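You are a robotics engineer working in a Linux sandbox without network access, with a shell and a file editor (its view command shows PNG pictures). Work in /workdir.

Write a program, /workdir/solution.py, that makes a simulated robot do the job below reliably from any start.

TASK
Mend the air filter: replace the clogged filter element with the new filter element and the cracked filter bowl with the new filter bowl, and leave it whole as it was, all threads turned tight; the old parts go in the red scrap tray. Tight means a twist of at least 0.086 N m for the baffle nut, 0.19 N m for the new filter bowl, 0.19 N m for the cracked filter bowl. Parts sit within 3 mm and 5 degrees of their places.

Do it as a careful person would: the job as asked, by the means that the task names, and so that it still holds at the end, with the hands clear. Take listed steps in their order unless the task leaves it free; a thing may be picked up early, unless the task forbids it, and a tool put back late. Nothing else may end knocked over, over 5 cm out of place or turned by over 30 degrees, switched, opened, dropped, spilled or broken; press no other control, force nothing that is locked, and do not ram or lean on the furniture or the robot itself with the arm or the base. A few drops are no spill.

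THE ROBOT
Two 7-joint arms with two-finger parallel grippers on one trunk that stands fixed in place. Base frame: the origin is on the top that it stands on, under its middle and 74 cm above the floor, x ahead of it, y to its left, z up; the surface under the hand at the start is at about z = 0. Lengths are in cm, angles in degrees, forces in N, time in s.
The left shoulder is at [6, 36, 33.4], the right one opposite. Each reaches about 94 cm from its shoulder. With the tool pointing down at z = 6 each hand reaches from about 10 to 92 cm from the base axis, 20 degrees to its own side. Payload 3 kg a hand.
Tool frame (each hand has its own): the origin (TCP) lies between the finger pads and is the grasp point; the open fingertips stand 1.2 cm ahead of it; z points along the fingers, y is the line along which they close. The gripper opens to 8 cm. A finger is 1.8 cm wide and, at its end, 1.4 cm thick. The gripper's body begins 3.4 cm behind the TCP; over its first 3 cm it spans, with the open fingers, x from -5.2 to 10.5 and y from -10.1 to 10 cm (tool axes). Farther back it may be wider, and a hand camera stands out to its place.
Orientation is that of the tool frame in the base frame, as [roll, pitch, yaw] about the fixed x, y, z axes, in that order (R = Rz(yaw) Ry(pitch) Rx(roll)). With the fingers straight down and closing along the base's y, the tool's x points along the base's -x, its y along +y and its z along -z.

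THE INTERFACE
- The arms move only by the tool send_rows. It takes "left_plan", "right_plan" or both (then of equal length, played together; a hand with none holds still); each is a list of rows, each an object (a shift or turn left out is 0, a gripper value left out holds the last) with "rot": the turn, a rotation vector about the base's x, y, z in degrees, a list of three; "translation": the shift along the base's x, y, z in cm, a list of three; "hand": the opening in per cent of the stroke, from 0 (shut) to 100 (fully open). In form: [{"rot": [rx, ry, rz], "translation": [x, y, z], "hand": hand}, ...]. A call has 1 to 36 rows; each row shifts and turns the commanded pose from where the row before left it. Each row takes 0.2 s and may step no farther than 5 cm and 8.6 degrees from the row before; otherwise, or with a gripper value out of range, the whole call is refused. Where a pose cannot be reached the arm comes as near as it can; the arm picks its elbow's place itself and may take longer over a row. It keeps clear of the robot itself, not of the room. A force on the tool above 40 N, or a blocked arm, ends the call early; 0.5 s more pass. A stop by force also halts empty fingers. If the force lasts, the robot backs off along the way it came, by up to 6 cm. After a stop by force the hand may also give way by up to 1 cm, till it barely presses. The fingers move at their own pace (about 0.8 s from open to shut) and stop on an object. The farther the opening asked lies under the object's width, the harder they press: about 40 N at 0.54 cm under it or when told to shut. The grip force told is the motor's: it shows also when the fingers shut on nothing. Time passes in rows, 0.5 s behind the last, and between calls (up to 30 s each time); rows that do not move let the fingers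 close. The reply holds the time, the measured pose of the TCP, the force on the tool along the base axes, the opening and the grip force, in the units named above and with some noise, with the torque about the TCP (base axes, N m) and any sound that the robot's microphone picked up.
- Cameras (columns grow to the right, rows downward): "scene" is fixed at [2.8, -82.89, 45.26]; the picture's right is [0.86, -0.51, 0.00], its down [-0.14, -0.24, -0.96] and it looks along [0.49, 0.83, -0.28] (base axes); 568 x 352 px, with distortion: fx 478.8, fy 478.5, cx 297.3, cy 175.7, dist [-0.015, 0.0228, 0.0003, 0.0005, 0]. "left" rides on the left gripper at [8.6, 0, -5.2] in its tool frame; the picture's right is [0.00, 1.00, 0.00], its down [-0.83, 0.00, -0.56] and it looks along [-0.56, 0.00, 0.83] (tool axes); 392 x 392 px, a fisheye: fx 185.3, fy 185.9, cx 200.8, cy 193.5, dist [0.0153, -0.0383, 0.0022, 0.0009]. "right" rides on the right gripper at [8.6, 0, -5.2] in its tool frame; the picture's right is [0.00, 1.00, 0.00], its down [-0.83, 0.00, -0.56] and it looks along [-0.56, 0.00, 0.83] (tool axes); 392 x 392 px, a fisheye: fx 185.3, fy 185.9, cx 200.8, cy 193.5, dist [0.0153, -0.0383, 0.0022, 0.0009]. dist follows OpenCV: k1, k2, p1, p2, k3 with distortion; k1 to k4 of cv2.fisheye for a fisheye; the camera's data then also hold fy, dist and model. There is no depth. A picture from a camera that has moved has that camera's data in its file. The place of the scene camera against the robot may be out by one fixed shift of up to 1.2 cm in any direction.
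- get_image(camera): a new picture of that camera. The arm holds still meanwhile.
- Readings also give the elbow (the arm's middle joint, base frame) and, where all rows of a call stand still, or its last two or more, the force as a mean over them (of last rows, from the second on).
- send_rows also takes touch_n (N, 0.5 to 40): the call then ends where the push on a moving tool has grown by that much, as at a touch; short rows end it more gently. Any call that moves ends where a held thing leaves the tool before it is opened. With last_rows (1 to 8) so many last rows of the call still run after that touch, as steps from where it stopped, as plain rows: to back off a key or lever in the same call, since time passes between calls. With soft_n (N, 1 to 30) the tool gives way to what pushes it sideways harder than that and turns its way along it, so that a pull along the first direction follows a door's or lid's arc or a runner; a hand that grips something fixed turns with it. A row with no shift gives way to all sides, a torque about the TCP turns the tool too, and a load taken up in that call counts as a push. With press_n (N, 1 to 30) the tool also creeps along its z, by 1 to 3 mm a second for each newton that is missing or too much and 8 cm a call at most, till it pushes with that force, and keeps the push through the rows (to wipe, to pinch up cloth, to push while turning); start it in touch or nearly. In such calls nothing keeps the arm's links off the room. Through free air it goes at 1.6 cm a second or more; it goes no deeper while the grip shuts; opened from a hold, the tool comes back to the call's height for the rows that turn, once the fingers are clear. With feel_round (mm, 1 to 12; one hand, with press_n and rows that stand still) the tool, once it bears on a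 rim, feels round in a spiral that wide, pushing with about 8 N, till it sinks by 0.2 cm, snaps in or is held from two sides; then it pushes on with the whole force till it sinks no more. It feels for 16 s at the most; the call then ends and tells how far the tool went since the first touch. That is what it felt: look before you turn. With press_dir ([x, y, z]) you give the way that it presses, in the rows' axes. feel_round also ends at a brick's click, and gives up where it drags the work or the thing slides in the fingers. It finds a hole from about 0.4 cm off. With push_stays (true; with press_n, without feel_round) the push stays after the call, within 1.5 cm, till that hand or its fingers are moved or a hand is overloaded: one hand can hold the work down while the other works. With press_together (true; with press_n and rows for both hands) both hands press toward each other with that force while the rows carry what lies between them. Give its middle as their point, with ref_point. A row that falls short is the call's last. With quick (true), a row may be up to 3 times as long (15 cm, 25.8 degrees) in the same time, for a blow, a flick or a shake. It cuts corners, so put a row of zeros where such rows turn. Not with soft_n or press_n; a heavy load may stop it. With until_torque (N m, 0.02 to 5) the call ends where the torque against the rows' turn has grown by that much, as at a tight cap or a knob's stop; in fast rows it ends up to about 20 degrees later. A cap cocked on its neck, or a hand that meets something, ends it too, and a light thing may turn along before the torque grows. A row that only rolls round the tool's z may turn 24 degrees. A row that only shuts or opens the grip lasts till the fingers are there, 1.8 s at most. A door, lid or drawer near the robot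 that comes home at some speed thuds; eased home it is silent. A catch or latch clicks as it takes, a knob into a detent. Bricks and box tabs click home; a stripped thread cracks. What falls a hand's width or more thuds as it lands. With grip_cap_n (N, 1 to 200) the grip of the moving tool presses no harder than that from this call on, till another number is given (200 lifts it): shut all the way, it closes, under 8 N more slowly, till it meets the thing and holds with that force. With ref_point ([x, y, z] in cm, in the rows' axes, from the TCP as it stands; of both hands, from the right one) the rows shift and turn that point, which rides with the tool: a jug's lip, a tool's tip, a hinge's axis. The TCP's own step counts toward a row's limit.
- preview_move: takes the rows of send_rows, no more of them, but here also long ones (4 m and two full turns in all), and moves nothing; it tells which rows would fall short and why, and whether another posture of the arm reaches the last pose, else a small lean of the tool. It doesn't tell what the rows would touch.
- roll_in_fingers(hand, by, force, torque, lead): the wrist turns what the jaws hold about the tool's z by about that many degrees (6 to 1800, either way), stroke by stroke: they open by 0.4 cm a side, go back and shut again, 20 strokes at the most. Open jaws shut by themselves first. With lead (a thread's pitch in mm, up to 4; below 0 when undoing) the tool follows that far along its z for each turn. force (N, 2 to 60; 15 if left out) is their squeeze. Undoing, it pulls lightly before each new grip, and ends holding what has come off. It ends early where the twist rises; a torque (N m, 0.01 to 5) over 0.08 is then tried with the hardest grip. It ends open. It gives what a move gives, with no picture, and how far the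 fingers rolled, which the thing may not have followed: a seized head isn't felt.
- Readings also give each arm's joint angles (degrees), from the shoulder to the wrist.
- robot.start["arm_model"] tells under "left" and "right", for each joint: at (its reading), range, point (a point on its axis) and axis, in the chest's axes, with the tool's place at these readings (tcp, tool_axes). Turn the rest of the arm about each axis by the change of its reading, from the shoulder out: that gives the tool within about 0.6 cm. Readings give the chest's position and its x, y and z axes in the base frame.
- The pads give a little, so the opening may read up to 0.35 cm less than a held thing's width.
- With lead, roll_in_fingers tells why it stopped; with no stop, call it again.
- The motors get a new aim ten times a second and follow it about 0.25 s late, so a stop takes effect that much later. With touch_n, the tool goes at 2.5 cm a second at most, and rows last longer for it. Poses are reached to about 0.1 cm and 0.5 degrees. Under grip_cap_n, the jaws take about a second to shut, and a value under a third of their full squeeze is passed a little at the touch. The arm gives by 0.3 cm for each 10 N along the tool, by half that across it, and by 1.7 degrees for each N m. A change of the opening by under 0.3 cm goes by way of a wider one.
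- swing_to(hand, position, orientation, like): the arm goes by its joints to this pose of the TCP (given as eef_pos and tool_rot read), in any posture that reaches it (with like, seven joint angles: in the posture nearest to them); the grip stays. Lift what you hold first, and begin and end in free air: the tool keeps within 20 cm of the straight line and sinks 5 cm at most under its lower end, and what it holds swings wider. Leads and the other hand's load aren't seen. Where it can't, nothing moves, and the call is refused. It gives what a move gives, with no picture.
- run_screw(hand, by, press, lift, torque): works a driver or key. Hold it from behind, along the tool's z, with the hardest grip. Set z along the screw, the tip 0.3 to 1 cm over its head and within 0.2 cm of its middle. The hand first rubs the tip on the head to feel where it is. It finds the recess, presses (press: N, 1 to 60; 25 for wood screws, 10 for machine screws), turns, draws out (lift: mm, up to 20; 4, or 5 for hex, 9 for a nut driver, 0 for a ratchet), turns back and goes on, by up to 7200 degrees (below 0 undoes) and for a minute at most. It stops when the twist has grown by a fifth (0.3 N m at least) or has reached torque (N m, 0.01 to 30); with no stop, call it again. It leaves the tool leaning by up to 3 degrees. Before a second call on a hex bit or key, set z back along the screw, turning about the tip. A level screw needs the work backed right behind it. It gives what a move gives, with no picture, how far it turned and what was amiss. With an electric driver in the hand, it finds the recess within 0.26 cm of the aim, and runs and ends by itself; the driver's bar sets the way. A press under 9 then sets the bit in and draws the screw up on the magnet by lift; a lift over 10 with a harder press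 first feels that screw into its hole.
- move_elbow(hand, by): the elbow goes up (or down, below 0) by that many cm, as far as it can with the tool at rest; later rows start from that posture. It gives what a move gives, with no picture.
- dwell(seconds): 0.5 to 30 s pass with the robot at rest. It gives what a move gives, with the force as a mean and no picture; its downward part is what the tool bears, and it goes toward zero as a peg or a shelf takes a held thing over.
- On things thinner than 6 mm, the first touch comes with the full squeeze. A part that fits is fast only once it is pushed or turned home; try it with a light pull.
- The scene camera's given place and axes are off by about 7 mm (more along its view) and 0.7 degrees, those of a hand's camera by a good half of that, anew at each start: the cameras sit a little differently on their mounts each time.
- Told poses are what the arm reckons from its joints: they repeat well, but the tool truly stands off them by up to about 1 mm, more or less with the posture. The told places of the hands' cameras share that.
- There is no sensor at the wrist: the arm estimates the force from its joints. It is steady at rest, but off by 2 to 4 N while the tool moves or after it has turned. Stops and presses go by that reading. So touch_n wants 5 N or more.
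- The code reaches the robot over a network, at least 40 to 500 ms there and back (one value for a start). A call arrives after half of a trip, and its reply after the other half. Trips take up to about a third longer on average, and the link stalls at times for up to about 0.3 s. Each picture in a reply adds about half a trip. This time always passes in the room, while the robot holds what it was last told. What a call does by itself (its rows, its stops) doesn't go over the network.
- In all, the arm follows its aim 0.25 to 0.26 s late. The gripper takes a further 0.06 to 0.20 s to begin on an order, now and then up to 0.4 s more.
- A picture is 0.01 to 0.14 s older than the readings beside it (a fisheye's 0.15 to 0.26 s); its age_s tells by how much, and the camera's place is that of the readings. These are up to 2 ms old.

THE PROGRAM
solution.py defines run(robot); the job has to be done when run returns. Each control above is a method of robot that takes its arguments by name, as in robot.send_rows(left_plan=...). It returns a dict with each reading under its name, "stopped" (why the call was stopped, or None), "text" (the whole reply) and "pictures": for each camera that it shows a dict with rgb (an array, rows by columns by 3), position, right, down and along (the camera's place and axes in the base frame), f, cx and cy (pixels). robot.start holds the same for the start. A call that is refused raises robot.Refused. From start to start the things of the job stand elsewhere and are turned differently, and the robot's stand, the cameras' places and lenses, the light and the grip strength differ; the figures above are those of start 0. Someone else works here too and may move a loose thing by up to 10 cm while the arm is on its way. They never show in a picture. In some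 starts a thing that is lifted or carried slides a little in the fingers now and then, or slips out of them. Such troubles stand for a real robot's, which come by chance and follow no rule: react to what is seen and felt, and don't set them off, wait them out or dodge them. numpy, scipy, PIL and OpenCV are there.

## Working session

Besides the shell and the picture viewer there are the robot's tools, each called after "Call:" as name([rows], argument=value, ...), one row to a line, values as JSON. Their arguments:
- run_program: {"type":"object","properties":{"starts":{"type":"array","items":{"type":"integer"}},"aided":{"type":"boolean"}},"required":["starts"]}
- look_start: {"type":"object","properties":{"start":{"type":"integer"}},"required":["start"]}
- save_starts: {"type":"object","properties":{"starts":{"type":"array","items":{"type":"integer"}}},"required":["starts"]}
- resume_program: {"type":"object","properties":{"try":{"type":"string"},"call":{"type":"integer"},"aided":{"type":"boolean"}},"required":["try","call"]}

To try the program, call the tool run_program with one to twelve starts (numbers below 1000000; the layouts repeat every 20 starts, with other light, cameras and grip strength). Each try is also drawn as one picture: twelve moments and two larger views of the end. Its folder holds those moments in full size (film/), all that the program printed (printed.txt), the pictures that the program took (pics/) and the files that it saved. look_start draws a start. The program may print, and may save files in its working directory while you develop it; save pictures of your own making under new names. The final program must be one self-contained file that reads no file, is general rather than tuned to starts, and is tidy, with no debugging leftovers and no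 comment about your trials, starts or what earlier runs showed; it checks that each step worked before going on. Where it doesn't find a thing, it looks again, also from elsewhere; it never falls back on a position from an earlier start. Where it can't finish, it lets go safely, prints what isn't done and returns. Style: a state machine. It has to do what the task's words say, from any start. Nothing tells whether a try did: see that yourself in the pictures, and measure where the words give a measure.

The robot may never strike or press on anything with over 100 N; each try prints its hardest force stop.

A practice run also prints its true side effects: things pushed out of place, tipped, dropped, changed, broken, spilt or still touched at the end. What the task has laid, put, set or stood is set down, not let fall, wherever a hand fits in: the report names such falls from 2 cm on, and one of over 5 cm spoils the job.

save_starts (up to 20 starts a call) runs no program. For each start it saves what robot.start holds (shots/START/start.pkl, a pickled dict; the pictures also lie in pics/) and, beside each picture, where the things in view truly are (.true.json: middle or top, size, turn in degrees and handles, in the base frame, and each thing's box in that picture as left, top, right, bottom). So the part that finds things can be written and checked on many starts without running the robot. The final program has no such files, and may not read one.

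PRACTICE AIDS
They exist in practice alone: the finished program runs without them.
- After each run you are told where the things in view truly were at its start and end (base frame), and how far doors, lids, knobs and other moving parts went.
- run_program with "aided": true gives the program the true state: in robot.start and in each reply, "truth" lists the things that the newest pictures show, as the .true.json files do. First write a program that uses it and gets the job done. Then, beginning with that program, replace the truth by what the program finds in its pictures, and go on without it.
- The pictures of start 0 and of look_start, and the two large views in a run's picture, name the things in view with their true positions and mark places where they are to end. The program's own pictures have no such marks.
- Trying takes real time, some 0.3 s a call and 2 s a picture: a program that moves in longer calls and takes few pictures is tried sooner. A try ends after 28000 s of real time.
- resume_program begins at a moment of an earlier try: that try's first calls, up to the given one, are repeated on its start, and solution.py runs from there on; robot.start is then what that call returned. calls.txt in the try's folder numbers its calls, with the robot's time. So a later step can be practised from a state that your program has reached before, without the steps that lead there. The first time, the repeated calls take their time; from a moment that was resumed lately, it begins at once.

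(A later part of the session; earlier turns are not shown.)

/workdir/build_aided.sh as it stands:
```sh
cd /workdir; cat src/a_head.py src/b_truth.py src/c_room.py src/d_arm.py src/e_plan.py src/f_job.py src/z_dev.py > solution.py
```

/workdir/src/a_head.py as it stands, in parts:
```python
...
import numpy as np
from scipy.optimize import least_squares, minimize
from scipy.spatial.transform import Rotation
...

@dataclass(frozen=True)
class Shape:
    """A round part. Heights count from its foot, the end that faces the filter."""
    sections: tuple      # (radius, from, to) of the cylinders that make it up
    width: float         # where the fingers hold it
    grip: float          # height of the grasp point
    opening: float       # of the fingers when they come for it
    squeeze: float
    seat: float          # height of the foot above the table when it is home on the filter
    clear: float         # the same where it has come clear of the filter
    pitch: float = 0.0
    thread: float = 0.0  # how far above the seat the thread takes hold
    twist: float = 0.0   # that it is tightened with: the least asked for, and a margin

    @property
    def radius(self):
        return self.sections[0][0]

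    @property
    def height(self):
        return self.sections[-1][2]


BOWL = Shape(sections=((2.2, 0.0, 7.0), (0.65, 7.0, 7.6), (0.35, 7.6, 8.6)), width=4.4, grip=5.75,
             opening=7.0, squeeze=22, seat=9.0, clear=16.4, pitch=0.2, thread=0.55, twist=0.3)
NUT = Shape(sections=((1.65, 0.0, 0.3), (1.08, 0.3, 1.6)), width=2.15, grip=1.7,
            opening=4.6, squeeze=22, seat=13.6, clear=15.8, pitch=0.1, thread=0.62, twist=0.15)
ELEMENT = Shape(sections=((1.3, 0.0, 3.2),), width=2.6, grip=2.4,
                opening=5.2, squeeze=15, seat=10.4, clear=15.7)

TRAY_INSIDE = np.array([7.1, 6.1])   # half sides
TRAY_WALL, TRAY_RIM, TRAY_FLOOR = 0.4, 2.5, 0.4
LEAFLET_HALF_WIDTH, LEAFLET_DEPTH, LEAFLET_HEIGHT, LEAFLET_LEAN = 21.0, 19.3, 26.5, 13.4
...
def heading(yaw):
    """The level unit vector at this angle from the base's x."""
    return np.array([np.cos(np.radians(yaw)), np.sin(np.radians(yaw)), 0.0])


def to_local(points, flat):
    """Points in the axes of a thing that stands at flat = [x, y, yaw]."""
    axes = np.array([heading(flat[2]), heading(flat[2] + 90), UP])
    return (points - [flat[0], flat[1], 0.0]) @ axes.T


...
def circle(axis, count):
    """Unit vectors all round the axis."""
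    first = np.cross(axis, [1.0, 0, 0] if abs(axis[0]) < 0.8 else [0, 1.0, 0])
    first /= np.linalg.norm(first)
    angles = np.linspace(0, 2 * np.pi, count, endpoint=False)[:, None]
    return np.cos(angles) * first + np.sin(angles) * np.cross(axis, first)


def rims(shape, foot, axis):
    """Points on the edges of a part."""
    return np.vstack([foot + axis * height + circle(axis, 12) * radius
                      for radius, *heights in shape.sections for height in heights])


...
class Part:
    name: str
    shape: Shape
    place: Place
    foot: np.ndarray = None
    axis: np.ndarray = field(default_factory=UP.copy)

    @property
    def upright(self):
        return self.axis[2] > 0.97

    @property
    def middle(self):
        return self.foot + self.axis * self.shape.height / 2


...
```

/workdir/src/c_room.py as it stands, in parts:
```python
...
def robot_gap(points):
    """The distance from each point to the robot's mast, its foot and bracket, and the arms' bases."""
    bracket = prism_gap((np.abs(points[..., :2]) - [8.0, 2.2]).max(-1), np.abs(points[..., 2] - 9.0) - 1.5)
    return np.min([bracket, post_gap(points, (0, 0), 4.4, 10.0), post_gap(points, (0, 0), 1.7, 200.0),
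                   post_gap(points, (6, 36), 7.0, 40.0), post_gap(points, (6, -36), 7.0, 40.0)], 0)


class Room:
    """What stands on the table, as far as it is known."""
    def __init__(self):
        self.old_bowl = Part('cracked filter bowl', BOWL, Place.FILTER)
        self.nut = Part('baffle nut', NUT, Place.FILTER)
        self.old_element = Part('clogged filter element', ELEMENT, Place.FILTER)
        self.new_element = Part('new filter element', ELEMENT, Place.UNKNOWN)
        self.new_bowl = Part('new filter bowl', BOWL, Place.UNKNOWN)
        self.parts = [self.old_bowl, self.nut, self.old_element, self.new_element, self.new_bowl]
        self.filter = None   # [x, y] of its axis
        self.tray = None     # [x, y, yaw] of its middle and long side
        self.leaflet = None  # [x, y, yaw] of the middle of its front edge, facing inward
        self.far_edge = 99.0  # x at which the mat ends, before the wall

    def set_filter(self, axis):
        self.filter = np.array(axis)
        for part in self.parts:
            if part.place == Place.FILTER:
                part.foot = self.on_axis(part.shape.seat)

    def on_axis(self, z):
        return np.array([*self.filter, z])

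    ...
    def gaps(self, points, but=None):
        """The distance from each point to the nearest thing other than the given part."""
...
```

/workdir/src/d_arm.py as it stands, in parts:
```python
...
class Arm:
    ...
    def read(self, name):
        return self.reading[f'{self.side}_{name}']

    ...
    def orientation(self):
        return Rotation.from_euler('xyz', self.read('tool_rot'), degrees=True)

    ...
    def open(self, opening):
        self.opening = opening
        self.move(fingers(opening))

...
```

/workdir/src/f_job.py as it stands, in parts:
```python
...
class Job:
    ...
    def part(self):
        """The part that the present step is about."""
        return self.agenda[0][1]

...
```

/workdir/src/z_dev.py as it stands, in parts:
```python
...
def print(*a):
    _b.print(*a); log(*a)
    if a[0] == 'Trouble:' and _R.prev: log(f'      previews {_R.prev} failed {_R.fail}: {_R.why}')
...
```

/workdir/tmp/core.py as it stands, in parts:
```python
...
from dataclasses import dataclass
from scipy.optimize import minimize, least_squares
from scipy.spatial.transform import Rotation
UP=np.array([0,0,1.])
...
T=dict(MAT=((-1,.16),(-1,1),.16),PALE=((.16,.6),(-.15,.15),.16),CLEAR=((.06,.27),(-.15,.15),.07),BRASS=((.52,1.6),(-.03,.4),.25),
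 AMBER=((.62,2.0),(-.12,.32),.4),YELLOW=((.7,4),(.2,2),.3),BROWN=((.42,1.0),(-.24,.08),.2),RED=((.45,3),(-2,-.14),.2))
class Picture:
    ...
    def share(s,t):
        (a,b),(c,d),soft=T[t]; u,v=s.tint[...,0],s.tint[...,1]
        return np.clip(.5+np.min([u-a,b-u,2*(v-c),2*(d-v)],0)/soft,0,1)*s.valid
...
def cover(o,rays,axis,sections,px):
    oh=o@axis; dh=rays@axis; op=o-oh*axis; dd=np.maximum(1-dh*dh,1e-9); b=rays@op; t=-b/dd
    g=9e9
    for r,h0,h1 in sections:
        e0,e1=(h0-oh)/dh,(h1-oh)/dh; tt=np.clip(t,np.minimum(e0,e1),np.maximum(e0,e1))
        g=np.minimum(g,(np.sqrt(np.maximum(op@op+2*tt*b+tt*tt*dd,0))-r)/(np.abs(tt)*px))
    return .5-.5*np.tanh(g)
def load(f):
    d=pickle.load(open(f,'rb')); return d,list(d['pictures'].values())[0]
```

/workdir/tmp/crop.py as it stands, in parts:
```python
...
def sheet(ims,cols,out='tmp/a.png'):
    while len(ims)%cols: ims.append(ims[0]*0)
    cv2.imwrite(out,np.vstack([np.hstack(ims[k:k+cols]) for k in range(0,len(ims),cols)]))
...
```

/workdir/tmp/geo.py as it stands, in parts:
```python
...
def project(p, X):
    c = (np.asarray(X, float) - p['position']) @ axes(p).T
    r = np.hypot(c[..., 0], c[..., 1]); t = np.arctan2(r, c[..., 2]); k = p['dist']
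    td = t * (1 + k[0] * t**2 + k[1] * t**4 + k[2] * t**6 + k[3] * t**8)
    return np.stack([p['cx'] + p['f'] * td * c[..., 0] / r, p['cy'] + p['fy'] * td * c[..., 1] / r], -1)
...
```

View /workdir/tmp/a.png

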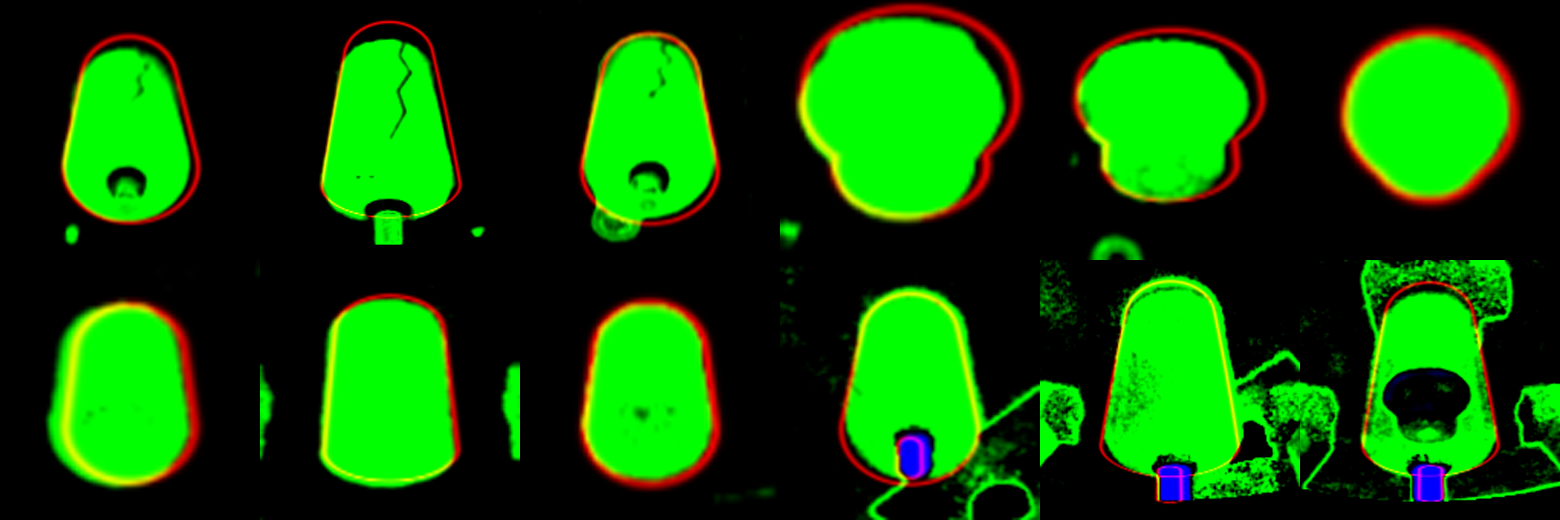

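```bash
cd /workdir; cat > tmp/dims.py <<'E'
import sys; sys.path.insert(0,'/workdir/tmp')
from core import *
from scipy.sparse import lil_matrix
D0=dict(br=2.2,b0=0.,b1=6.6,br2=2.0,b2=7.0,bf=1.0,cr=2.2,c0=0,tr=.35,t0=7.6,t1=8.6,nr=1.62,n0=0.05,n1=.3,nr2=1.08,n2=1.6,er=1.3,e0=0,e1=3.2)
def skins(D,n,onf):
    if n=='cracked filter bowl': return [('AMBER',((D['br'],D['bf'] if onf else D['b0'],D['b1']),(D['br2'],3,D['b2'])))]
    if n=='new filter bowl': return [('BRASS',((D['tr'],D['t0'],D['t1']),))]+([] if onf else [('CLEAR',((D['cr'],D['c0'],D['b1']),(D['br2'],3,D['b2'])))])
    if n=='baffle nut': return [('YELLOW',((D['nr'],D['n0'],D['n1']),(D['nr2'],.2,D['n2'])))]
    if n=='new filter element' and not onf: return [('PALE',((D['er'],D['e0'],D['e1']),))]
    return []
obs=[]; runs=[r for r in sorted(glob.glob('runs/022_*')) if r[-3:] not in('124',)]
for ri,r in enumerate(runs):
    for f in sorted(glob.glob(r+'/p0*.pkl')):
        d,p=load(f); tag=d['tag'].split(' ',1)
        if d['state']['side']!='right' or tag[0] not in('look','calib','between') or len(tag)<2: continue
        t=[t for t in d['truth'] if t['name']==tag[1]]
        if not t: continue
        t=t[0]; foot=np.array([*t['centre'][:2],t['foot_top_z'][0]]); onf=foot[2]>5
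        if 0.2<foot[2]<5 or (r[-3:]=='138' and 'new filter bowl' in d['tag']) or (tag[1]=='new filter bowl' and onf and tag[0]=='look'): continue
        P=Picture(p)
        for i,(col,sec) in enumerate(skins(D0,t['name'],onf)):
            m=cover(P.place-foot,P.rays.reshape(-1,3),UP,sec,1/185).reshape(392,392)
            band=cv2.dilate((np.abs(m-.5)<.45).astype(np.uint8),np.ones((9,9),np.uint8)).astype(bool)&P.valid
            band[::2,::2]=False; band[1::2,1::2]=False
            obs.append((ri,t['name'],onf,i,P.axes,P.place-foot,P.local[band],P.share(col)[band],d['tag']))
keys=list(D0); n=len(keys)
def res(x,split=False):
    D=dict(zip(keys,x)); out=[]
    for ri,name,onf,i,axes,o,loc,sh,tag in obs:
        c=x[n+6*ri:n+6*ri+6]; A=Rotation.from_rotvec(c[3:],degrees=True).as_matrix().T@axes
        out.append(cover(o+c[:3]@axes,loc@A,UP,skins(D,name,onf)[i][1],1/185)-sh)
    return out if split else np.concatenate(out+[x[n:]*1.5,(x[:n]-list(D0.values()))*3])
x=np.r_[list(D0.values()),np.zeros(6*len(runs))]
sizes=[len(o[7]) for o in obs]; S=lil_matrix((sum(sizes)+len(x),len(x)),dtype=bool); k=0
for o,s in zip(obs,sizes): S[k:k+s,:n]=1; S[k:k+s,n+6*o[0]:n+6*o[0]+6]=1; k+=s
for j in range(6*len(runs)): S[k+j,n+j]=1
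for j in range(n): S[k+6*len(runs)+j,j]=1
r=least_squares(res,x,jac_sparsity=S,loss='soft_l1',f_scale=.3,max_nfev=40,x_scale='jac')
print({k:round(float(v),2) for k,v in zip(keys,r.x)}); 
for q,c in zip(runs,r.x[n:].reshape(-1,6)): print(q[-3:],c)
pickle.dump((dict(zip(runs,r.x[n:].reshape(-1,6)))),open('tmp/cams.pkl','wb'))
E
time python3 tmp/dims.py
```

```text
{'br': 2.12, 'b0': 0.88, 'b1': 6.48, 'br2': 1.9, 'b2': 6.96, 'bf': 0.87, 'cr': 2.25, 'c0': -0.31, 'tr': 0.43, 't0': 7.41, 't1': 8.45, 'nr': 1.55, 'n0': -0.09, 'n1': 0.12, 'nr2': 1.0, 'n2': 1.36, 'er': 1.34, 'e0': -0.03, 'e1': 3.07}
120 [ 0.27  0.05  0.72  0.38 -0.01 -0.23]
123 [ 0.27 -0.07  0.25  0.05 -0.66  1.32]
126 [-0.2   0.07  0.11  0.29  0.6  -0.5 ]
128 [ 0.23 -0.22 -0.31  0.18  1.27 -0.65]
129 [0.02 0.2  0.33 0.54 0.04 0.43]
131 [-0.02  0.02 -0.09  0.19  0.89 -0.58]
133 [ 0.51 -0.03 -0.16  0.25 -0.07 -0.24]
134 [-0.02  0.06  0.07  0.4   0.19 -0.13]
136 [-0.03 -0.19  0.46  0.67 -0.77  0.25]
137 [-0.17  0.23  0.36  0.86  0.22  0.4 ]
138 [-0.31 -0.01  0.18  0.    1.61 -2.31]
real	1m26.653s
user	2m5.990s
sys	0m5.569s
```

```bash
cd /workdir; mv src/b_truth.py old/b_truth.py; python3 - <<'E'
import re
s=open('src/a_head.py').read()
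s=s.replace('''TRAY_INSIDE = np.array''','''
@dataclass(frozen=True)
class Tint:
    """A range of colours. Both measures count from the blue mat's, so light and shade drop out."""
    warmth: tuple        # log(red / blue)
    greenness: tuple     # log(green / sqrt(red blue))
    softness: float


@dataclass(frozen=True)
class Skin:
    """The cylinders of a part that show one tint."""
    tint: Tint
    sections: tuple


MAT = Tint((-1.0, 0.16), (-1.0, 1.0), 0.16)
RED = Tint((0.45, 3.0), (-2.0, -0.14), 0.2)
AMBER_WALL = Skin(Tint((0.62, 2.0), (-0.12, 0.32), 0.4), ((2.12, 1.0, 6.6), (1.9, 6.6, 7.1)))
CLEAR_WALL = Skin(Tint((0.06, 0.27), (-0.15, 0.15), 0.07), ((2.25, -0.15, 6.6), (1.9, 6.6, 7.1)))
BRASS_DRAIN = Skin(Tint((0.52, 1.6), (-0.03, 0.4), 0.25), ((0.43, 7.55, 8.6),))
YELLOW_NUT = Skin(Tint((0.7, 4.0), (0.2, 2.0), 0.3), ((1.55, 0.05, 0.3), (1.0, 0.3, 1.5)))
BROWN_TUBE = Skin(Tint((0.42, 1.0), (-0.24, 0.08), 0.2), ((1.3, 0.1, 3.2),))
PALE_TUBE = Skin(Tint((0.16, 0.6), (-0.15, 0.15), 0.16), ((1.34, 0.1, 3.2),))

TRAY_INSIDE = np.array''')
s=s.replace('''    shape: Shape
    place: Place
''','''    shape: Shape
    skins: tuple         # the most telling first
    place: Place
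''')
s=s.replace("from scipy.optimize import least_squares, minimize","from scipy.optimize import minimize")
open('src/a_head.py','w').write(s)
s=open('src/c_room.py').read()
for n,k in (("'cracked filter bowl', BOWL","(AMBER_WALL,)"),("'baffle nut', NUT","(YELLOW_NUT,)"),("'clogged filter element', ELEMENT","(BROWN_TUBE,)"),("'new filter element', ELEMENT","(PALE_TUBE,)"),("'new filter bowl', BOWL","(BRASS_DRAIN, CLEAR_WALL)")):
    s=s.replace(n,n+', '+k)
open('src/c_room.py','w').write(s)
E
cat > src/d2_see.py <<'E'


# ---------------------------------------------------------------------------- seeing

CELL = 0.3
TABLE = np.stack(np.meshgrid(np.arange(-12, 78, CELL), np.arange(-54, 66, CELL), [0.0], indexing='ij'), -1)[:, :, 0]
GRIPPER_TINT = np.array([0.25, 0.0])
COARSE_TO_FINE = ((12.0, 0.4), (3.0, 0.1))   # reach of an edge in pixels, first step of the search


def blurred(image, sigma):
    return cv2.GaussianBlur(image.astype(np.float32), (0, 0), sigma)


class Picture:
    """A picture of a hand's camera: the ray and the tint of each pixel."""

    def __init__(self, shot, arm, mount_error):
        self.axes = np.array([shot['right'], shot['down'], shot['along']], float)
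        self.told, self.mount_error = np.array(shot['position'], float), mount_error
        self.focal, self.centre = np.array([shot['f'], shot['fy']]), np.array([shot['cx'], shot['cy']])
        self.distortion = np.array(shot['dist'], float)
        size = np.array(shot['rgb'].shape[1::-1])
        pixels = np.stack(np.meshgrid(*map(np.arange, size)), -1)
        flat = cv2.fisheye.undistortPoints((pixels - self.centre) / self.focal, np.eye(3), self.distortion)
        rays = np.dstack([flat, np.ones(flat.shape[:2])]) @ self.axes
        self.rays = rays / np.linalg.norm(rays, axis=2, keepdims=True)
        lit = np.linalg.norm(pixels - size / 2, axis=2) < size[0] / 2 - 6
        free, on_body = self.past_gripper(arm)
        self.valid = lit & free
        tint = np.log(blurred(shot['rgb'], 0.6) + 6) @ np.array([[1, -0.5], [0, 1], [-1, -0.5]])
        mat = np.median(tint[lit & on_body], 0) - GRIPPER_TINT
        alike = self.valid & (np.abs(tint - mat).max(2) < 0.1)
        self.tint = tint - (np.median(tint[alike], 0) if alike.sum() > 2000 else mat)

    @property
    def place(self):
        return self.told + self.mount_error @ self.axes

    def past_gripper(self, arm):
        """The pixels that see past the gripper, and those that lie well on its grey body."""
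        frame = arm.orientation.as_matrix()
        start, rays = (self.place - arm.position) @ frame, self.rays @ frame
        free = True
        for x in (0.9, -0.9, 2.4):
            hit = start + rays * ((start[0] - x) / np.maximum(-rays[..., :1], 1e-3))
            free = free & ((hit[..., 2] > 1.6) | (np.abs(hit[..., 1]) < arm.read('width') / 2 - 0.1) | (x > 1))
        return free & (hit[..., 2] > -3.6), hit[..., 2] < -4.5

    def share(self, tint):
        """How surely each pixel shows the tint, from 0 to 1."""
        (cool, warm), (purple, green) = tint.warmth, tint.greenness
        warmth, greenness = self.tint[..., 0], self.tint[..., 1]
        inside = np.min([warmth - cool, warm - warmth, 2 * (greenness - purple), 2 * (green - greenness)], 0)
        return (np.clip(0.5 + inside / tint.softness, 0, 1) * self.valid).astype(np.float32)

    def read_at(self, image, points):
        """What an image of the picture's size holds where these points are seen."""
        local = (points - self.place) @ self.axes.T
        off_axis = np.hypot(local[..., :1], local[..., 1:2]) + 1e-9
        angle = np.minimum(np.arctan2(off_axis, local[..., 2:]), 1.3)
        bent = angle * np.polyval([*self.distortion[::-1], 1.0], angle ** 2)
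        pixels = self.centre + self.focal * local[..., :2] * bent / off_axis
        return cv2.remap(image.astype(np.float32), pixels.astype(np.float32), None, cv2.INTER_LINEAR)

    def plan_view(self, image, *heights):
        """The image as a map of the table: the least that it holds over each cell at these heights."""
        return np.min([self.read_at(image, TABLE + UP * z) for z in heights], 0)

    def takes_in(self, part):
        """Whether nearly all of the part lies in the free part of the picture."""
        return self.read_at(self.valid, rims(part.shape, part.foot, part.axis)[None]).mean() > 0.85


class Patch:
    """The pixels round the place where a skin is expected, to compare its outline with."""

    def __init__(self, picture, skin, foot, axis):
        self.picture, self.sections = picture, skin.sections
        radius, low, high = skin.sections[0][0], skin.sections[0][1], skin.sections[-1][2]
        toward = foot + axis * (low + high) / 2 - picture.place
        distance = np.linalg.norm(toward)
        reach = (np.hypot(radius, (high - low) / 2) + 1.2) / distance + 0.03
        near = picture.valid & (picture.rays @ toward > distance * np.cos(reach))
        share = picture.share(skin.tint)
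        self.rays, self.share = picture.rays[near], share[near]
        self.edges = [(share - blurred(share, sigma) / (blurred(picture.valid, sigma) + 1e-6))[near]
                      for sigma, _ in COARSE_TO_FINE]

    def outside(self, foot, axis):
        """By about how many pixels each ray misses the skin; below 0 where it hits."""
        start = self.picture.place - foot
        level = start - axis * (start @ axis)
        climb, along = self.rays @ axis + 1e-9, self.rays @ level
        run = np.maximum(1 - climb ** 2, 1e-9)
        misses = []
        for radius, *heights in self.sections:
            ends = (np.array(heights)[:, None] - start @ axis) / climb
            way = np.clip(-along / run, ends.min(0), ends.max(0))
            off_axis = np.sqrt(np.maximum(level @ level + 2 * way * along + way ** 2 * run, 0))
            misses.append((off_axis - radius) / (np.abs(way) + 1e-9))
        return np.min(misses, 0) * self.picture.focal[0]

    def score(self, foot, axis, level):
        return -np.tanh(self.outside(foot, axis)) @ self.edges[level]

    def match(self, foot, axis):
        """How much more of the tint there is inside the outline than just round it: 1 at best."""
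        outside = self.outside(foot, axis)
        inner, ring = self.share[outside < -0.5], self.share[(outside > 1.5) & (outside < 5)]
        return inner.mean() - ring.mean() if len(inner) > 2 and len(ring) > 2 else 0.0


def fit(patches, stance, start):
    """The numbers for which stance(numbers, patch), a foot and an axis, suits the patches best, and the match."""
    numbers = np.array(start, float)
    for level, (_, step) in enumerate(COARSE_TO_FINE):
        simplex = numbers + np.vstack([0 * numbers, step * np.eye(len(numbers))])
        numbers = minimize(lambda trial: -sum(patch.score(*stance(trial, patch), level) for patch in patches),
                           numbers, method='Nelder-Mead',
                           options={'initial_simplex': simplex, 'xatol': step / 10, 'fatol': np.inf}).x
    return numbers, np.mean([patch.match(*stance(numbers, patch)) for patch in patches])


def fit_part(picture, part, foot, axis, ways):
    """Shifts a part along these directions until it suits the picture. Gives its foot and the match."""
    patches = [Patch(picture, skin, foot, axis) for skin in part.skins]
    shift, match = fit(patches, lambda shift, _: (foot + shift @ ways, axis), np.zeros(len(ways)))
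    return foot + shift @ ways, match


def match_outline(plan, template, yaws):
    """Slides and turns a template over a map of the table. Gives the best [x, y, yaw], and all scores."""
    steps = np.arange(-90, 91) * CELL
    around = np.stack(np.meshgrid(steps, steps, [0.0], indexing='ij'), -1)[:, :, 0]
    scores = []
    for yaw in yaws:
        weights = template(*np.moveaxis(to_local(around, [0, 0, yaw])[..., :2], -1, 0)).astype(np.float32)
        scores.append(cv2.filter2D(plan, -1, weights / np.abs(weights).sum(), borderType=cv2.BORDER_CONSTANT))
    turn, *cell = np.unravel_index(np.argmax(scores), np.shape(scores))
    return np.array([*TABLE[tuple(cell)][:2], yaws[turn]]), np.max(scores)


def tray_template(x, y):
    outside = np.maximum(np.abs(x) - TRAY_INSIDE[0], np.abs(y) - TRAY_INSIDE[1]) - TRAY_WALL
    return -np.sign(outside) * (np.abs(outside) < 1.5)


def leaflet_template(depth, across):
    """Paper behind the front edge; mat before it and, with more weight, beside its ends."""
    beyond = np.abs(across) - LEAFLET_HALF_WIDTH
    return np.where(depth > 0, -np.sign(beyond) * (1 + 4 * (beyond > -3)), -1) * (np.abs(depth) < 2.5) * (beyond < 3)
E
cat > tmp/ev.py <<'E'
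import sys, pickle, glob, numpy as np, time
src=''.join(open(f'/workdir/src/{n}.py').read() for n in ('a_head','c_room','d_arm','d2_see'))
exec(src)
np.set_printoptions(precision=2,suppress=True,linewidth=200)
class A(Arm):
    def __init__(s,d): s.side=d['state']['side']; s.reading=d['reading']
def load(f,off=None):
    d=pickle.load(open(f,'rb')); return d,Picture(list(d['pictures'].values())[0],A(d),np.zeros(3) if off is None else off)
def tfoot(d,n):
    t=[t for t in d['truth'] if t['name']==n]
    return np.array([*t[0]['centre'][:2],t[0]['foot_top_z'][0]]) if t else None
RUNS=sorted(glob.glob('/workdir/runs/02[12]_*'))
E
cat > tmp/m.py <<'E'
exec(open('/workdir/tmp/ev.py').read())
from crop import sheet
ims=[]
for k in (1,11,15,31,44,47):
    d,P=load(f'runs/022_start123/p{k:03d}.pkl'); im=list(d['pictures'].values())[0]['rgb'][:,:,::-1].copy(); f,b=P.past_gripper(A(d))
    im[~P.valid,2]=160; im[b,1]=200; ims.append(cv2.resize(im,(260,260)))
sheet(ims,6)
for r in RUNS:
    t0=time.time(); L=[load(f'{r}/p00{k}.pkl') for k in (1,2,3)]; T={t['name']:t for d,_ in L for t in d['truth']}
    mat=np.max([P.plan_view(P.share(MAT),0) for _,P in L],0); seen=np.max([P.plan_view(P.valid,0) for _,P in L],0)
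    far=TABLE[np.flatnonzero((mat>.5).sum(1)*CELL>12)[-1],0,0]
    lf,sc=match_outline(seen-2*mat,leaflet_template,np.arange(-44,45,2.))
    t=T['leaflet']; yaw=t['yaw']+90; tl=np.array([*(np.array(t['centre']) - heading(yaw) * 9.65)[:2], yaw])
    out=''
    t=T['red scrap tray']; tt=np.array([*t.get('top', t.get('centre'))[:2], t['yaw']])
    for _,P in L:
        tr,s=match_outline(P.plan_view(P.share(RED)-P.share(MAT),0,TRAY_RIM),tray_template,np.arange(0,180,3.)); e=tr-tt; e[2]=(e[2]+90)%180-90; out+=f' {e.round(1)} {s:.2f}'
    print(r[-3:],'far %.1f'%(far-T['cracked filter bowl']['centre'][0]),'leaf',(lf-tl).round(1),'%.2f'%sc,out,'%.1fs'%(time.time()-t0))
E
cd /workdir && PYTHONPATH=tmp python3 tmp/m.py
```

```text
Traceback (most recent call last):
  File "/workdir/tmp/m.py", line 1, in <module>
    exec(open('/workdir/tmp/ev.py').read())
    ~~~~^^^^^^^^^^^^^^^^^^^^^^^^^^^^^^^^^^^
  File "<string>", line 3, in <module>
  File "<string>", line 11, in <module>
ModuleNotFoundError: No module named 'cv2'
```

View /workdir/tmp/a.png

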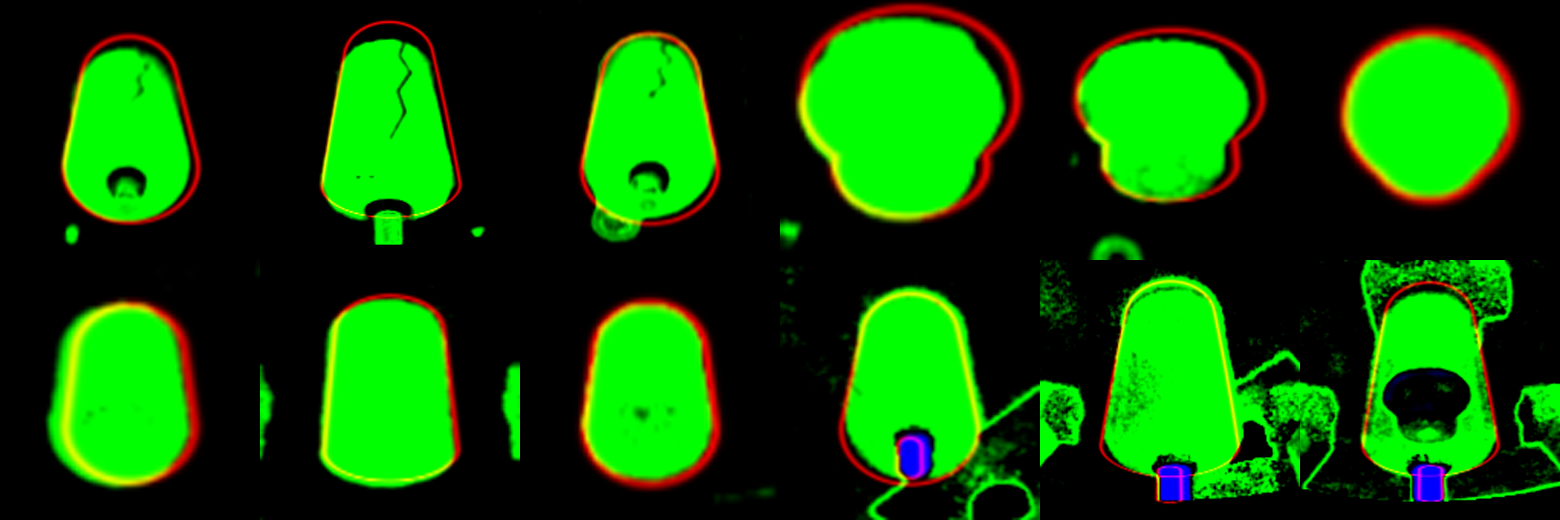

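```bash
cd /workdir && python3 tmp/m.py
```

```text
102 far 39.1 leaf [-0.5 -0.3  1. ] 0.85  [-0.5 -0.1  0. ] 0.84 [-0.5 -0.1  0. ] 0.79 [-0.5 -0.1 -3. ] 0.83 2.3s
103 far 40.2 leaf [ 0.1 -0.1  0. ] 0.86  [ 0.1 -0.  -1. ] 0.86 [ 0.1 -0.  -1. ] 0.83 [ 0.1 -0.  -1. ] 0.87 2.5s
105 far 40.0 leaf [-0.1 -0.   0. ] 0.80  [ 0.4 -0.2  0. ] 0.85 [0.4 0.1 0. ] 0.78 [ 0.1 -0.2  3. ] 0.84 2.4s
108 far 40.0 leaf [ 0.  -0.3  0. ] 0.87  [ 0.1 -0.3  0. ] 0.87 [ 0.7 -0.   0. ] 0.59 [ 0.4 -0.6  0. ] 0.75 2.3s
111 far 40.4 leaf [ 0.1  0.2 -1. ] 0.83  [-0.4 -0.8  3. ] 0.79 [ 0.2 -0.8  0. ] 0.53 [-0.4 -0.5  3. ] 0.76 2.3s
112 far 40.3 leaf [ 0.4 -0.3  1. ] 0.79  [ 0.4 -0.2  0. ] 0.84 [ 0.4 -0.2  0. ] 0.85 [ 0.4 -0.5  0. ] 0.86 2.4s
114 far 40.9 leaf [ 0.2  0.7 -1. ] 0.85  [ 0.1 -0.1 -3. ] 0.80 [ 0.4 -0.1  0. ] 0.48 [ 0.1 -0.1 -3. ] 0.71 2.4s
115 far 38.7 leaf [-0.9  0.2 -1. ] 0.89  [-1.   0.5 -1. ] 0.82 [-0.7  1.4  2. ] 0.77 [-0.7  0.5 -1. ] 0.87 2.4s
116 far 40.8 leaf [-0.   0.5  0. ] 0.87  [ 0.1  0.8 -1. ] 0.66 [0.4 0.8 2. ] 0.24 [-0.2  0.5 -1. ] 0.33 2.3s
117 far 40.2 leaf [-0.4  0.5  0. ] 0.83  [-0.6 -0.7 -3. ] 0.79 [-0.6 -1.  -3. ] 0.69 [-0.6 -0.4 -3. ] 0.77 2.0s
118 far 40.1 leaf [0.  0.3 1. ] 0.83  [0.2 0.2 0. ] 0.85 [0.2 0.2 0. ] 0.69 [ 0.2  0.2 -3. ] 0.83 1.8s
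119 far 40.4 leaf [0.3 1.3 0. ] 0.83  [0.  0.3 1. ] 0.83 [0.3 0.6 1. ] 0.79 [ 0.3  0.3 -2. ] 0.57 1.9s
120 far 40.0 leaf [0. 0. 0.] 0.85  [-0.5 -0.3  0. ] 0.84 [-0.5 -0.3  0. ] 0.81 [-0.2 -0.3 -3. ] 0.81 2.4s
123 far 39.9 leaf [ 0.1 -0.4  0. ] 0.85  [ 0.1 -0.6 -1. ] 0.86 [-0.2 -0.6 -1. ] 0.82 [ 0.1 -0.6 -1. ] 0.87 2.4s
124 far 40.0 leaf [-0.1  0.5  1. ] 0.80  [-0.1  0.4  1. ] 0.85 [0.2 0.1 1. ] 0.84 [ 0.2  0.4 -2. ] 0.76 2.1s
126 far 40.0 leaf [ 0.1 -0.3  1. ] 0.87  [-0.2 -0.   0. ] 0.86 [ 0.1 -0.   0. ] 0.83 [ 0.1 -0.3 -3. ] 0.83 2.6s
128 far 40.6 leaf [ 0.2 -0.6  0. ] 0.86  [ 0.7 -0.6  0. ] 0.85 [ 1.  -0.6  0. ] 0.58 [ 0.7 -0.6  0. ] 0.81 2.7s
129 far 40.1 leaf [-0.2  0.   1. ] 0.88  [0.  0.1 1. ] 0.86 [0.  0.1 1. ] 0.85 [-0.3 -0.2  1. ] 0.87 2.6s
131 far 40.1 leaf [ 0.1 -0.1 -1. ] 0.86  [0.2 0.1 0. ] 0.85 [0.5 0.4 0. ] 0.58 [ 0.2 -0.2  0. ] 0.84 2.7s
133 far 39.9 leaf [-0.  -0.3  1. ] 0.83  [ 0.  -0.2  0. ] 0.87 [0.  0.1 0. ] 0.86 [ 0.  -0.5  3. ] 0.85 2.7s
134 far 40.3 leaf [ 0.2  0.1 -1. ] 0.85  [ 0.1 -0.1  0. ] 0.81 [ 0.7 -0.1  0. ] 0.48 [ 0.4 -0.1  3. ] 0.73 2.7s
136 far 41.1 leaf [0.3 0.8 0. ] 0.86  [ 0.4  0.5 -1. ] 0.66 [0.7 0.5 2. ] 0.25 [ 0.1 -0.1  2. ] 0.34 2.7s
137 far 40.8 leaf [-0.1  0.2  2. ] 0.84  [ 0.3 -0.1  3. ] 0.82 [ 0.3 -0.1  0. ] 0.73 [ 0.  -0.1  3. ] 0.83 2.7s
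138 far 39.2 leaf [-0.5 -0.   1. ] 0.81  [-0.4  0.2  0. ] 0.84 [-0.1  0.5  0. ] 0.67 [-0.4 -0.1 -3. ] 0.81 2.7s
```

```bash
cd /workdir; cat > tmp/m.py <<'E'
exec(open('/workdir/tmp/ev.py').read())
LEVEL=np.eye(3)[:2]
def candidates(picture, part, z, room):
    skin = part.skins[0]; radius, low, high = skin.sections[0]
    plan = picture.plan_view(picture.share(skin.tint), z + low + 0.1, z + high - 0.1)
    blobs = blurred(plan, 0.5 * radius / CELL) - blurred(plan, 1.5 * radius / CELL)
    peaks = (blobs > 0.2) & (blobs == cv2.dilate(blobs, np.ones((9, 9))))
    spots = TABLE[peaks][np.argsort(-blobs[peaks])] + UP * z
    if z < 5: spots = spots[np.minimum(room.gaps(spots + UP*3, part), robot_gap(spots)) > 0]
    return spots[:3]
rows=[]
for r in RUNS[int(sys.argv[1])::2]:
    F=sorted(glob.glob(r+'/p*.pkl')); off=np.zeros(3); cal=[]; t0=time.time()
    for f in F:
        d,P=load(f,off); st=d['state']
        if st['side']!='right': continue
        room=Room(); room.tray=st['tray']; room.leaflet=st['leaflet']
        if st['filter'] is not None: room.set_filter(st['filter']); room.far_edge=st['filter'][0]+40
        tag=d['tag'].split(' ',1)
        if tag[0]=='calib' and tag[1]=='cracked filter bowl' and len(cal)<2:
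            cal.append(Patch(P,AMBER_WALL,room.old_bowl.foot,UP))
            if len(cal)==2:
                e,m=fit(cal,lambda e,p:(room.old_bowl.foot-e@p.picture.axes,UP),np.zeros(3)); off+=e; print(r[-3:],'calib',off,'%.2f'%m,room.filter-tfoot(d,'cracked filter bowl')[:2],flush=True)
        if tag[0] not in('survey','look','between','calib'): continue
        for part in room.parts:
            tf=tfoot(d,part.name); pl=st['parts'][part.name][0]
            target=len(tag)>1 and tag[1]==part.name
            if pl=='FILTER' and target and tf is not None and len(cal)==2:
                ft,m=fit_part(P,part,room.on_axis(part.shape.seat),UP,UP[None]); rows.append((r[-3:],f[-8:-4],'z '+tag[0],part.name,m,ft-tf,True,0)); continue
            if pl=='HAND' or (pl=='FILTER' and not (tag[0]=='survey' and part is room.old_bowl)) or tag[0]=='calib': continue
            if tag[0]=='between' and not target: continue
            z={'FILTER':9.,'TRAY':.4}.get(pl,0.)
            for c in candidates(P,part,z,room):
                ft,m=fit_part(P,part,c,UP,LEVEL); ok=tf is not None and np.linalg.norm(ft-tf)<2.0
                e=A(d).orientation.inv().apply(ft-tf) if ok else ft
                rows.append((r[-3:],f[-8:-4],(tag[0] if target or tag[0]=='survey' else 'far')+('T' if pl=='TRAY' else ''),part.name,m,e,ok,0))
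            if (target or tag[0]=='survey') and tf is not None and not any(x[:2]==(r[-3:],f[-8:-4]) and x[3]==part.name and x[6] for x in rows): rows.append((r[-3:],f[-8:-4],tag[0]+('T' if pl=='TRAY' else ''),part.name,0,np.zeros(3),True,1))
    print('%.0fs'%(time.time()-t0),end=' ')
pickle.dump(rows,open(f'tmp/rows{sys.argv[1]}.pkl','wb'))
E
cat > tmp/rep.py <<'E'
import pickle,numpy as np
np.set_printoptions(precision=2,suppress=True,linewidth=200)
R=sum((pickle.load(open(f'tmp/rows{k}.pkl','rb')) for k in (0,1)),[])
for n in sorted({r[3] for r in R}):
    print(n)
    for t in sorted({r[2] for r in R if r[3]==n}):
        S=[r for r in R if r[3]==n and r[2]==t and r[6]]
        if not S: continue
        G=[r for r in S if r[4]>.4] or S; E=np.array([r[5] for r in G])
        print('  ',t.ljust(9),len(S),'miss',sum(r[7] for r in S),'match',np.percentile([r[4] for r in S],[0,10,25,50]),'mean',E.mean(0),'sd',E.std(0),'max',np.abs(E).max(0))
    Fp=sorted([r for r in R if r[3]==n and not r[6]],key=lambda r:-r[4])
    print('   false',len(Fp),[(r[0],r[1],round(float(r[4]),2),r[5].round().tolist()[:2]) for r in Fp[:4]])
E
export OMP_NUM_THREADS=1 OPENBLAS_NUM_THREADS=1; (python3 tmp/m.py 0 > tmp/o0.txt 2>&1 & python3 tmp/m.py 1 > tmp/o1.txt 2>&1; wait); cat tmp/o0.txt tmp/o1.txt; python3 tmp/rep.py
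```

```text
102 calib [-0.17  0.4   0.12] 0.92 [-0.03 -0.02]
6s 105 calib [ 0.13  0.14 -0.11] 0.84 [0.05 0.  ]
7s 111 calib [0.1  0.12 0.87] 0.93 [-0.02  0.03]
8s 114 calib [ 0.12 -0.16  0.21] 0.92 [-0.04  0.04]
8s 116 calib [-0.34  0.13  0.3 ] 0.93 [-0.04 -0.02]
8s 118 calib [-0.25 -0.17  0.07] 0.93 [-0.01  0.04]
4s 120 calib [0.38 0.08 0.65] 0.93 [-0.04  0.06]
10s 3s 128 calib [ 0.46 -0.15 -0.32] 0.92 [0.03 0.03]
9s 131 calib [ 0.13  0.   -0.23] 0.93 [-0.01  0.  ]
9s 134 calib [ 0.04  0.   -0.03] 0.93 [ 0.02 -0.01]
9s 137 calib [-0.16  0.14  0.31] 0.90 [ 0.   -0.01]
8s 103 calib [-0.07  0.07 -0.03] 0.92 [-0.02  0.02]
6s 108 calib [ 0.26  0.15 -0.35] 0.88 [0.04 0.01]
4s 112 calib [ 0.43  0.01 -0.23] 0.93 [-0.02  0.04]
9s 115 calib [-0.07  0.74 -0.53] 0.92 [ 0.01 -0.01]
8s 117 calib [0.09 0.08 1.04] 0.92 [0. 0.]
5s 119 calib [-0.2  -0.08  0.25] 0.93 [ 0.02 -0.01]
9s 123 calib [ 0.06 -0.1   0.18] 0.93 [ 0.04 -0.08]
8s 126 calib [0.08 0.1  0.06] 0.93 [-0.07  0.07]
9s 129 calib [-0.03  0.22  0.3 ] 0.93 [ 0.02 -0.01]
8s 133 calib [ 0.52  0.06 -0.21] 0.93 [0.06 0.  ]
9s 136 calib [-0.16 -0.33  0.37] 0.93 [-0.07 -0.01]
7s 138 calib [0.06 0.11 0.1 ] 0.92 [-0.01 -0.05]
8s baffle nut
   between   11 miss 1 match [0.   0.98 0.98 0.99] mean [-0.02 -0.   -0.  ] sd [0.1 0.1 0. ] max [0.24 0.15 0.  ]
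   far       63 miss 0 match [0.81 0.94 0.98 0.99] mean [-0.11 -0.05  0.  ] sd [0.16 0.16 0.02] max [0.54 0.53 0.1 ]
   look      38 miss 0 match [0.98 0.99 1.   1.  ] mean [-0.05 -0.03  0.  ] sd [0.12 0.12 0.  ] max [0.3  0.27 0.  ]
   survey    5 miss 0 match [0.92 0.94 0.96 0.99] mean [-0.06 -0.07 -0.  ] sd [0.11 0.17 0.  ] max [0.23 0.28 0.  ]
   z calib   38 miss 0 match [0.88 0.91 0.92 0.95] mean [-0.    0.   -0.07] sd [0.03 0.03 0.08] max [0.07 0.08 0.25]
   z look    38 miss 0 match [0.86 0.94 0.96 0.98] mean [-0.    0.   -0.04] sd [0.03 0.03 0.09] max [0.07 0.08 0.24]
   false 24 [('136', 'p030', 0.42, [51.0, -3.0]), ('128', 'p024', 0.29, [37.0, -12.0]), ('128', 'p029', 0.28, [21.0, -13.0]), ('137', 'p030', 0.27, [46.0, -3.0])]
clogged filter element
   farT      31 miss 0 match [0.25 0.48 0.53 0.68] mean [-0.07  0.15 -0.  ] sd [0.2  0.54 0.01] max [0.5  1.92 0.06]
   look      33 miss 0 match [0.88 0.89 0.9  0.91] mean [-0.19 -0.08 -0.  ] sd [0.07 0.06 0.  ] max [0.36 0.24 0.  ]
   lookT     13 miss 0 match [0.9  0.91 0.94 0.94] mean [-0.07  0.   -0.  ] sd [0.1 0.1 0. ] max [0.27 0.19 0.01]
   surveyT   18 miss 0 match [0.4  0.42 0.65 0.68] mean [-0.35 -0.6  -0.  ] sd [0.25 0.41 0.  ] max [0.95 1.41 0.  ]
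   false 51 [('128', 'p050', 0.64, [22.0, -15.0]), ('138', 'p053', 0.63, [25.0, -20.0]), ('129', 'p051', 0.61, [34.0, -11.0]), ('102', 'p038', 0.56, [35.0, -16.0])]
cracked filter bowl
   between   11 miss 0 match [0.86 0.88 0.89 0.9 ] mean [0.02 0.05 0.  ] sd [0.13 0.1  0.  ] max [0.34 0.23 0.  ]
   far       12 miss 0 match [0.93 0.94 0.94 0.94] mean [ 0.03 -0.06  0.01] sd [0.17 0.18 0.02] max [0.46 0.47 0.08]
   farT      30 miss 0 match [0.83 0.88 0.9  0.94] mean [0.05 0.09 0.  ] sd [0.18 0.37 0.01] max [0.42 1.16 0.06]
   look      19 miss 1 match [0.   0.93 0.94 0.94] mean [-0.05  0.   -0.  ] sd [0.12 0.14 0.01] max [0.23 0.26 0.04]
   lookT     15 miss 0 match [0.81 0.83 0.84 0.9 ] mean [ 0.01  0.02 -0.  ] sd [0.14 0.08 0.03] max [0.27 0.21 0.09]
   survey    72 miss 16 match [0.   0.   0.67 0.96] mean [ 0.07 -0.09 -0.  ] sd [0.28 0.37 0.  ] max [0.62 1.   0.  ]
   surveyT   20 miss 2 match [0.   0.52 0.93 0.97] mean [-0.04 -0.07  0.  ] sd [0.2  0.19 0.  ] max [0.45 0.53 0.  ]
   z calib   46 miss 0 match [0.85 0.89 0.91 0.92] mean [-0.  0.  0.] sd [0.03 0.03 0.04] max [0.07 0.08 0.14]
   z look    23 miss 0 match [0.85 0.93 0.94 0.94] mean [-0.    0.    0.04] sd [0.03 0.03 0.06] max [0.07 0.08 0.18]
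   false 5 [('129', 'p024', 0.92, [50.0, -27.0]), ('138', 'p037', 0.61, [24.0, -18.0]), ('105', 'p038', 0.58, [66.0, 1.0]), ('128', 'p030', 0.56, [16.0, -14.0])]
new filter bowl
   between   10 miss 1 match [0.   0.63 0.77 0.81] mean [0.02 0.03 0.  ] sd [0.15 0.12 0.  ] max [0.34 0.21 0.  ]
   far       122 miss 0 match [0.19 0.58 0.71 0.84] mean [0.   0.01 0.  ] sd [0.2  0.25 0.  ] max [0.85 0.74 0.02]
   look      15 miss 0 match [0.76 0.84 0.86 0.88] mean [0.01 0.02 0.  ] sd [0.12 0.11 0.  ] max [0.25 0.22 0.  ]
   survey    77 miss 13 match [0.   0.   0.83 0.89] mean [ 0.06 -0.06 -0.  ] sd [0.32 0.38 0.  ] max [1.04 0.97 0.  ]
   z calib   15 miss 0 match [0.53 0.57 0.61 0.66] mean [ 0.  0. -0.] sd [0.03 0.04 0.05] max [0.07 0.08 0.09]
   z look    15 miss 0 match [0.48 0.58 0.61 0.67] mean [0.   0.   0.04] sd [0.03 0.04 0.09] max [0.07 0.08 0.14]
   false 714 [('112', 'p021', 0.55, [40.0, 19.0]), ('112', 'p021', 0.55, [40.0, 19.0]), ('126', 'p002', 0.54, [63.0, 11.0]), ('111', 'p001', 0.52, [47.0, -3.0])]
new filter element
   between   13 miss 0 match [0.77 0.81 0.82 0.98] mean [ 0.03  0.01 -0.  ] sd [0.09 0.07 0.02] max [0.22 0.16 0.06]
   far       99 miss 0 match [0.62 0.82 0.96 0.99] mean [-0.04 -0.02  0.  ] sd [0.21 0.26 0.01] max [0.65 1.   0.06]
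   look      28 miss 2 match [0.   0.89 0.99 1.  ] mean [-0.03 -0.03  0.  ] sd [0.09 0.09 0.02] max [0.23 0.21 0.06]
   survey    77 miss 18 match [0.   0.   0.93 0.98] mean [ 0.03  0.   -0.  ] sd [0.3  0.34 0.  ] max [0.9  0.75 0.  ]
   z look    16 miss 0 match [0.33 0.41 0.44 0.48] mean [ 0.    0.   -0.08] sd [0.04 0.04 0.11] max [0.07 0.08 0.28]
   false 687 [('115', 'p004', 0.88, [3.0, 22.0]), ('138', 'p023', 0.87, [25.0, 6.0]), ('129', 'p023', 0.87, [21.0, 34.0]), ('112', 'p017', 0.85, [32.0, 34.0])]
```

```bash
cd /workdir; cat > tmp/m2.py <<'E'
import sys; sys.path.insert(0,'/workdir/tmp')
from geo import *
from crop import sheet
import glob
R=sum((pickle.load(open(f'tmp/rows{k}.pkl','rb')) for k in (0,1)),[])
S=[r for r in R if r[3]=='new filter element' and not r[6]]; S.sort(key=lambda r:-r[4]); print([round(float(r[4]),2) for r in S[:25]])
S=S[:6]+[r for r in R if r[7] and r[2] in('look','between')]+[r for r in R if r[7] and r[2]=='survey' and 'cracked' in r[3]][:1]
ims=[]
for r in S:
    d,p=load(glob.glob(f'runs/02[12]_start{r[0]}/{r[1]}.pkl')[0]); im=p['rgb'][:,:,::-1].copy()
    t=[t for t in d['truth'] if t['name']==r[3]]
    X=r[5]+[0,0,1.6] if not r[7] else np.array(t[0]['centre'])
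    cv2.circle(im,tuple(project(p,X).round().astype(int)),18,(0,0,255),1); cv2.putText(im,f'{r[0]} {r[1]} {r[2]} {r[3][-7:]} {r[4]:.2f}',(3,380),0,.5,(0,255,255),1); ims.append(im)
sheet(ims,4)
for n in ('new filter element','new filter bowl','cracked filter bowl'):
    print(n,[(q,[round(float(max([r[4] for r in R if r[0]==q and r[1]==k and r[3]==n and r[6]]+[0])),1) for k in ('p001','p002','p003')]) for q in sorted({r[0] for r in R}) if min(max([r[4] for r in R if r[0]==q and r[1]==k and r[3]==n and r[6]]+[0]) for k in ('p001','p002','p003'))<.7])
E
python3 tmp/m2.py
```

```text
[0.88, 0.87, 0.87, 0.85, 0.84, 0.82, 0.79, 0.79, 0.74, 0.74, 0.74, 0.73, 0.72, 0.72, 0.72, 0.71, 0.71, 0.71, 0.71, 0.7, 0.69, 0.68, 0.68, 0.68, 0.68]
new filter element [('103', [1.0, 1.0, 0.0]), ('108', [1.0, 1.0, 0.0]), ('114', [0.0, 0.0, 0.0]), ('117', [0.0, 1.0, 1.0]), ('119', [1.0, 1.0, 0.0]), ('123', [1.0, 1.0, 0.0]), ('128', [1.0, 1.0, 0.0]), ('129', [1.0, 1.0, 0.0]), ('133', [1.0, 1.0, 0.0]), ('134', [0.0, 0.0, 0.0]), ('137', [0.0, 1.0, 1.0])]
new filter bowl [('105', [0.9, 0.0, 0.0]), ('111', [0.9, 0.9, 0.0]), ('112', [0.0, 0.9, 0.0]), ('114', [0.6, 0.9, 0.9]), ('118', [0.9, 0.0, 0.0]), ('131', [0.9, 0.8, 0.0]), ('134', [0.0, 0.9, 0.9]), ('138', [0.9, 0.0, 0.0])]
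cracked filter bowl [('108', [1.0, 0.0, 0.0]), ('114', [1.0, 0.6, 0.0]), ('116', [0.9, 0.0, 0.0]), ('118', [1.0, 0.7, 0.0]), ('119', [1.0, 0.8, 0.0]), ('124', [1.0, 0.8, 0.0]), ('128', [1.0, 0.0, 0.0]), ('129', [1.0, 0.7, 0.0]), ('133', [1.0, 1.0, 0.0]), ('134', [1.0, 0.6, 0.0]), ('136', [0.8, 0.0, 0.0]), ('138', [1.0, 0.7, 0.0])]
```

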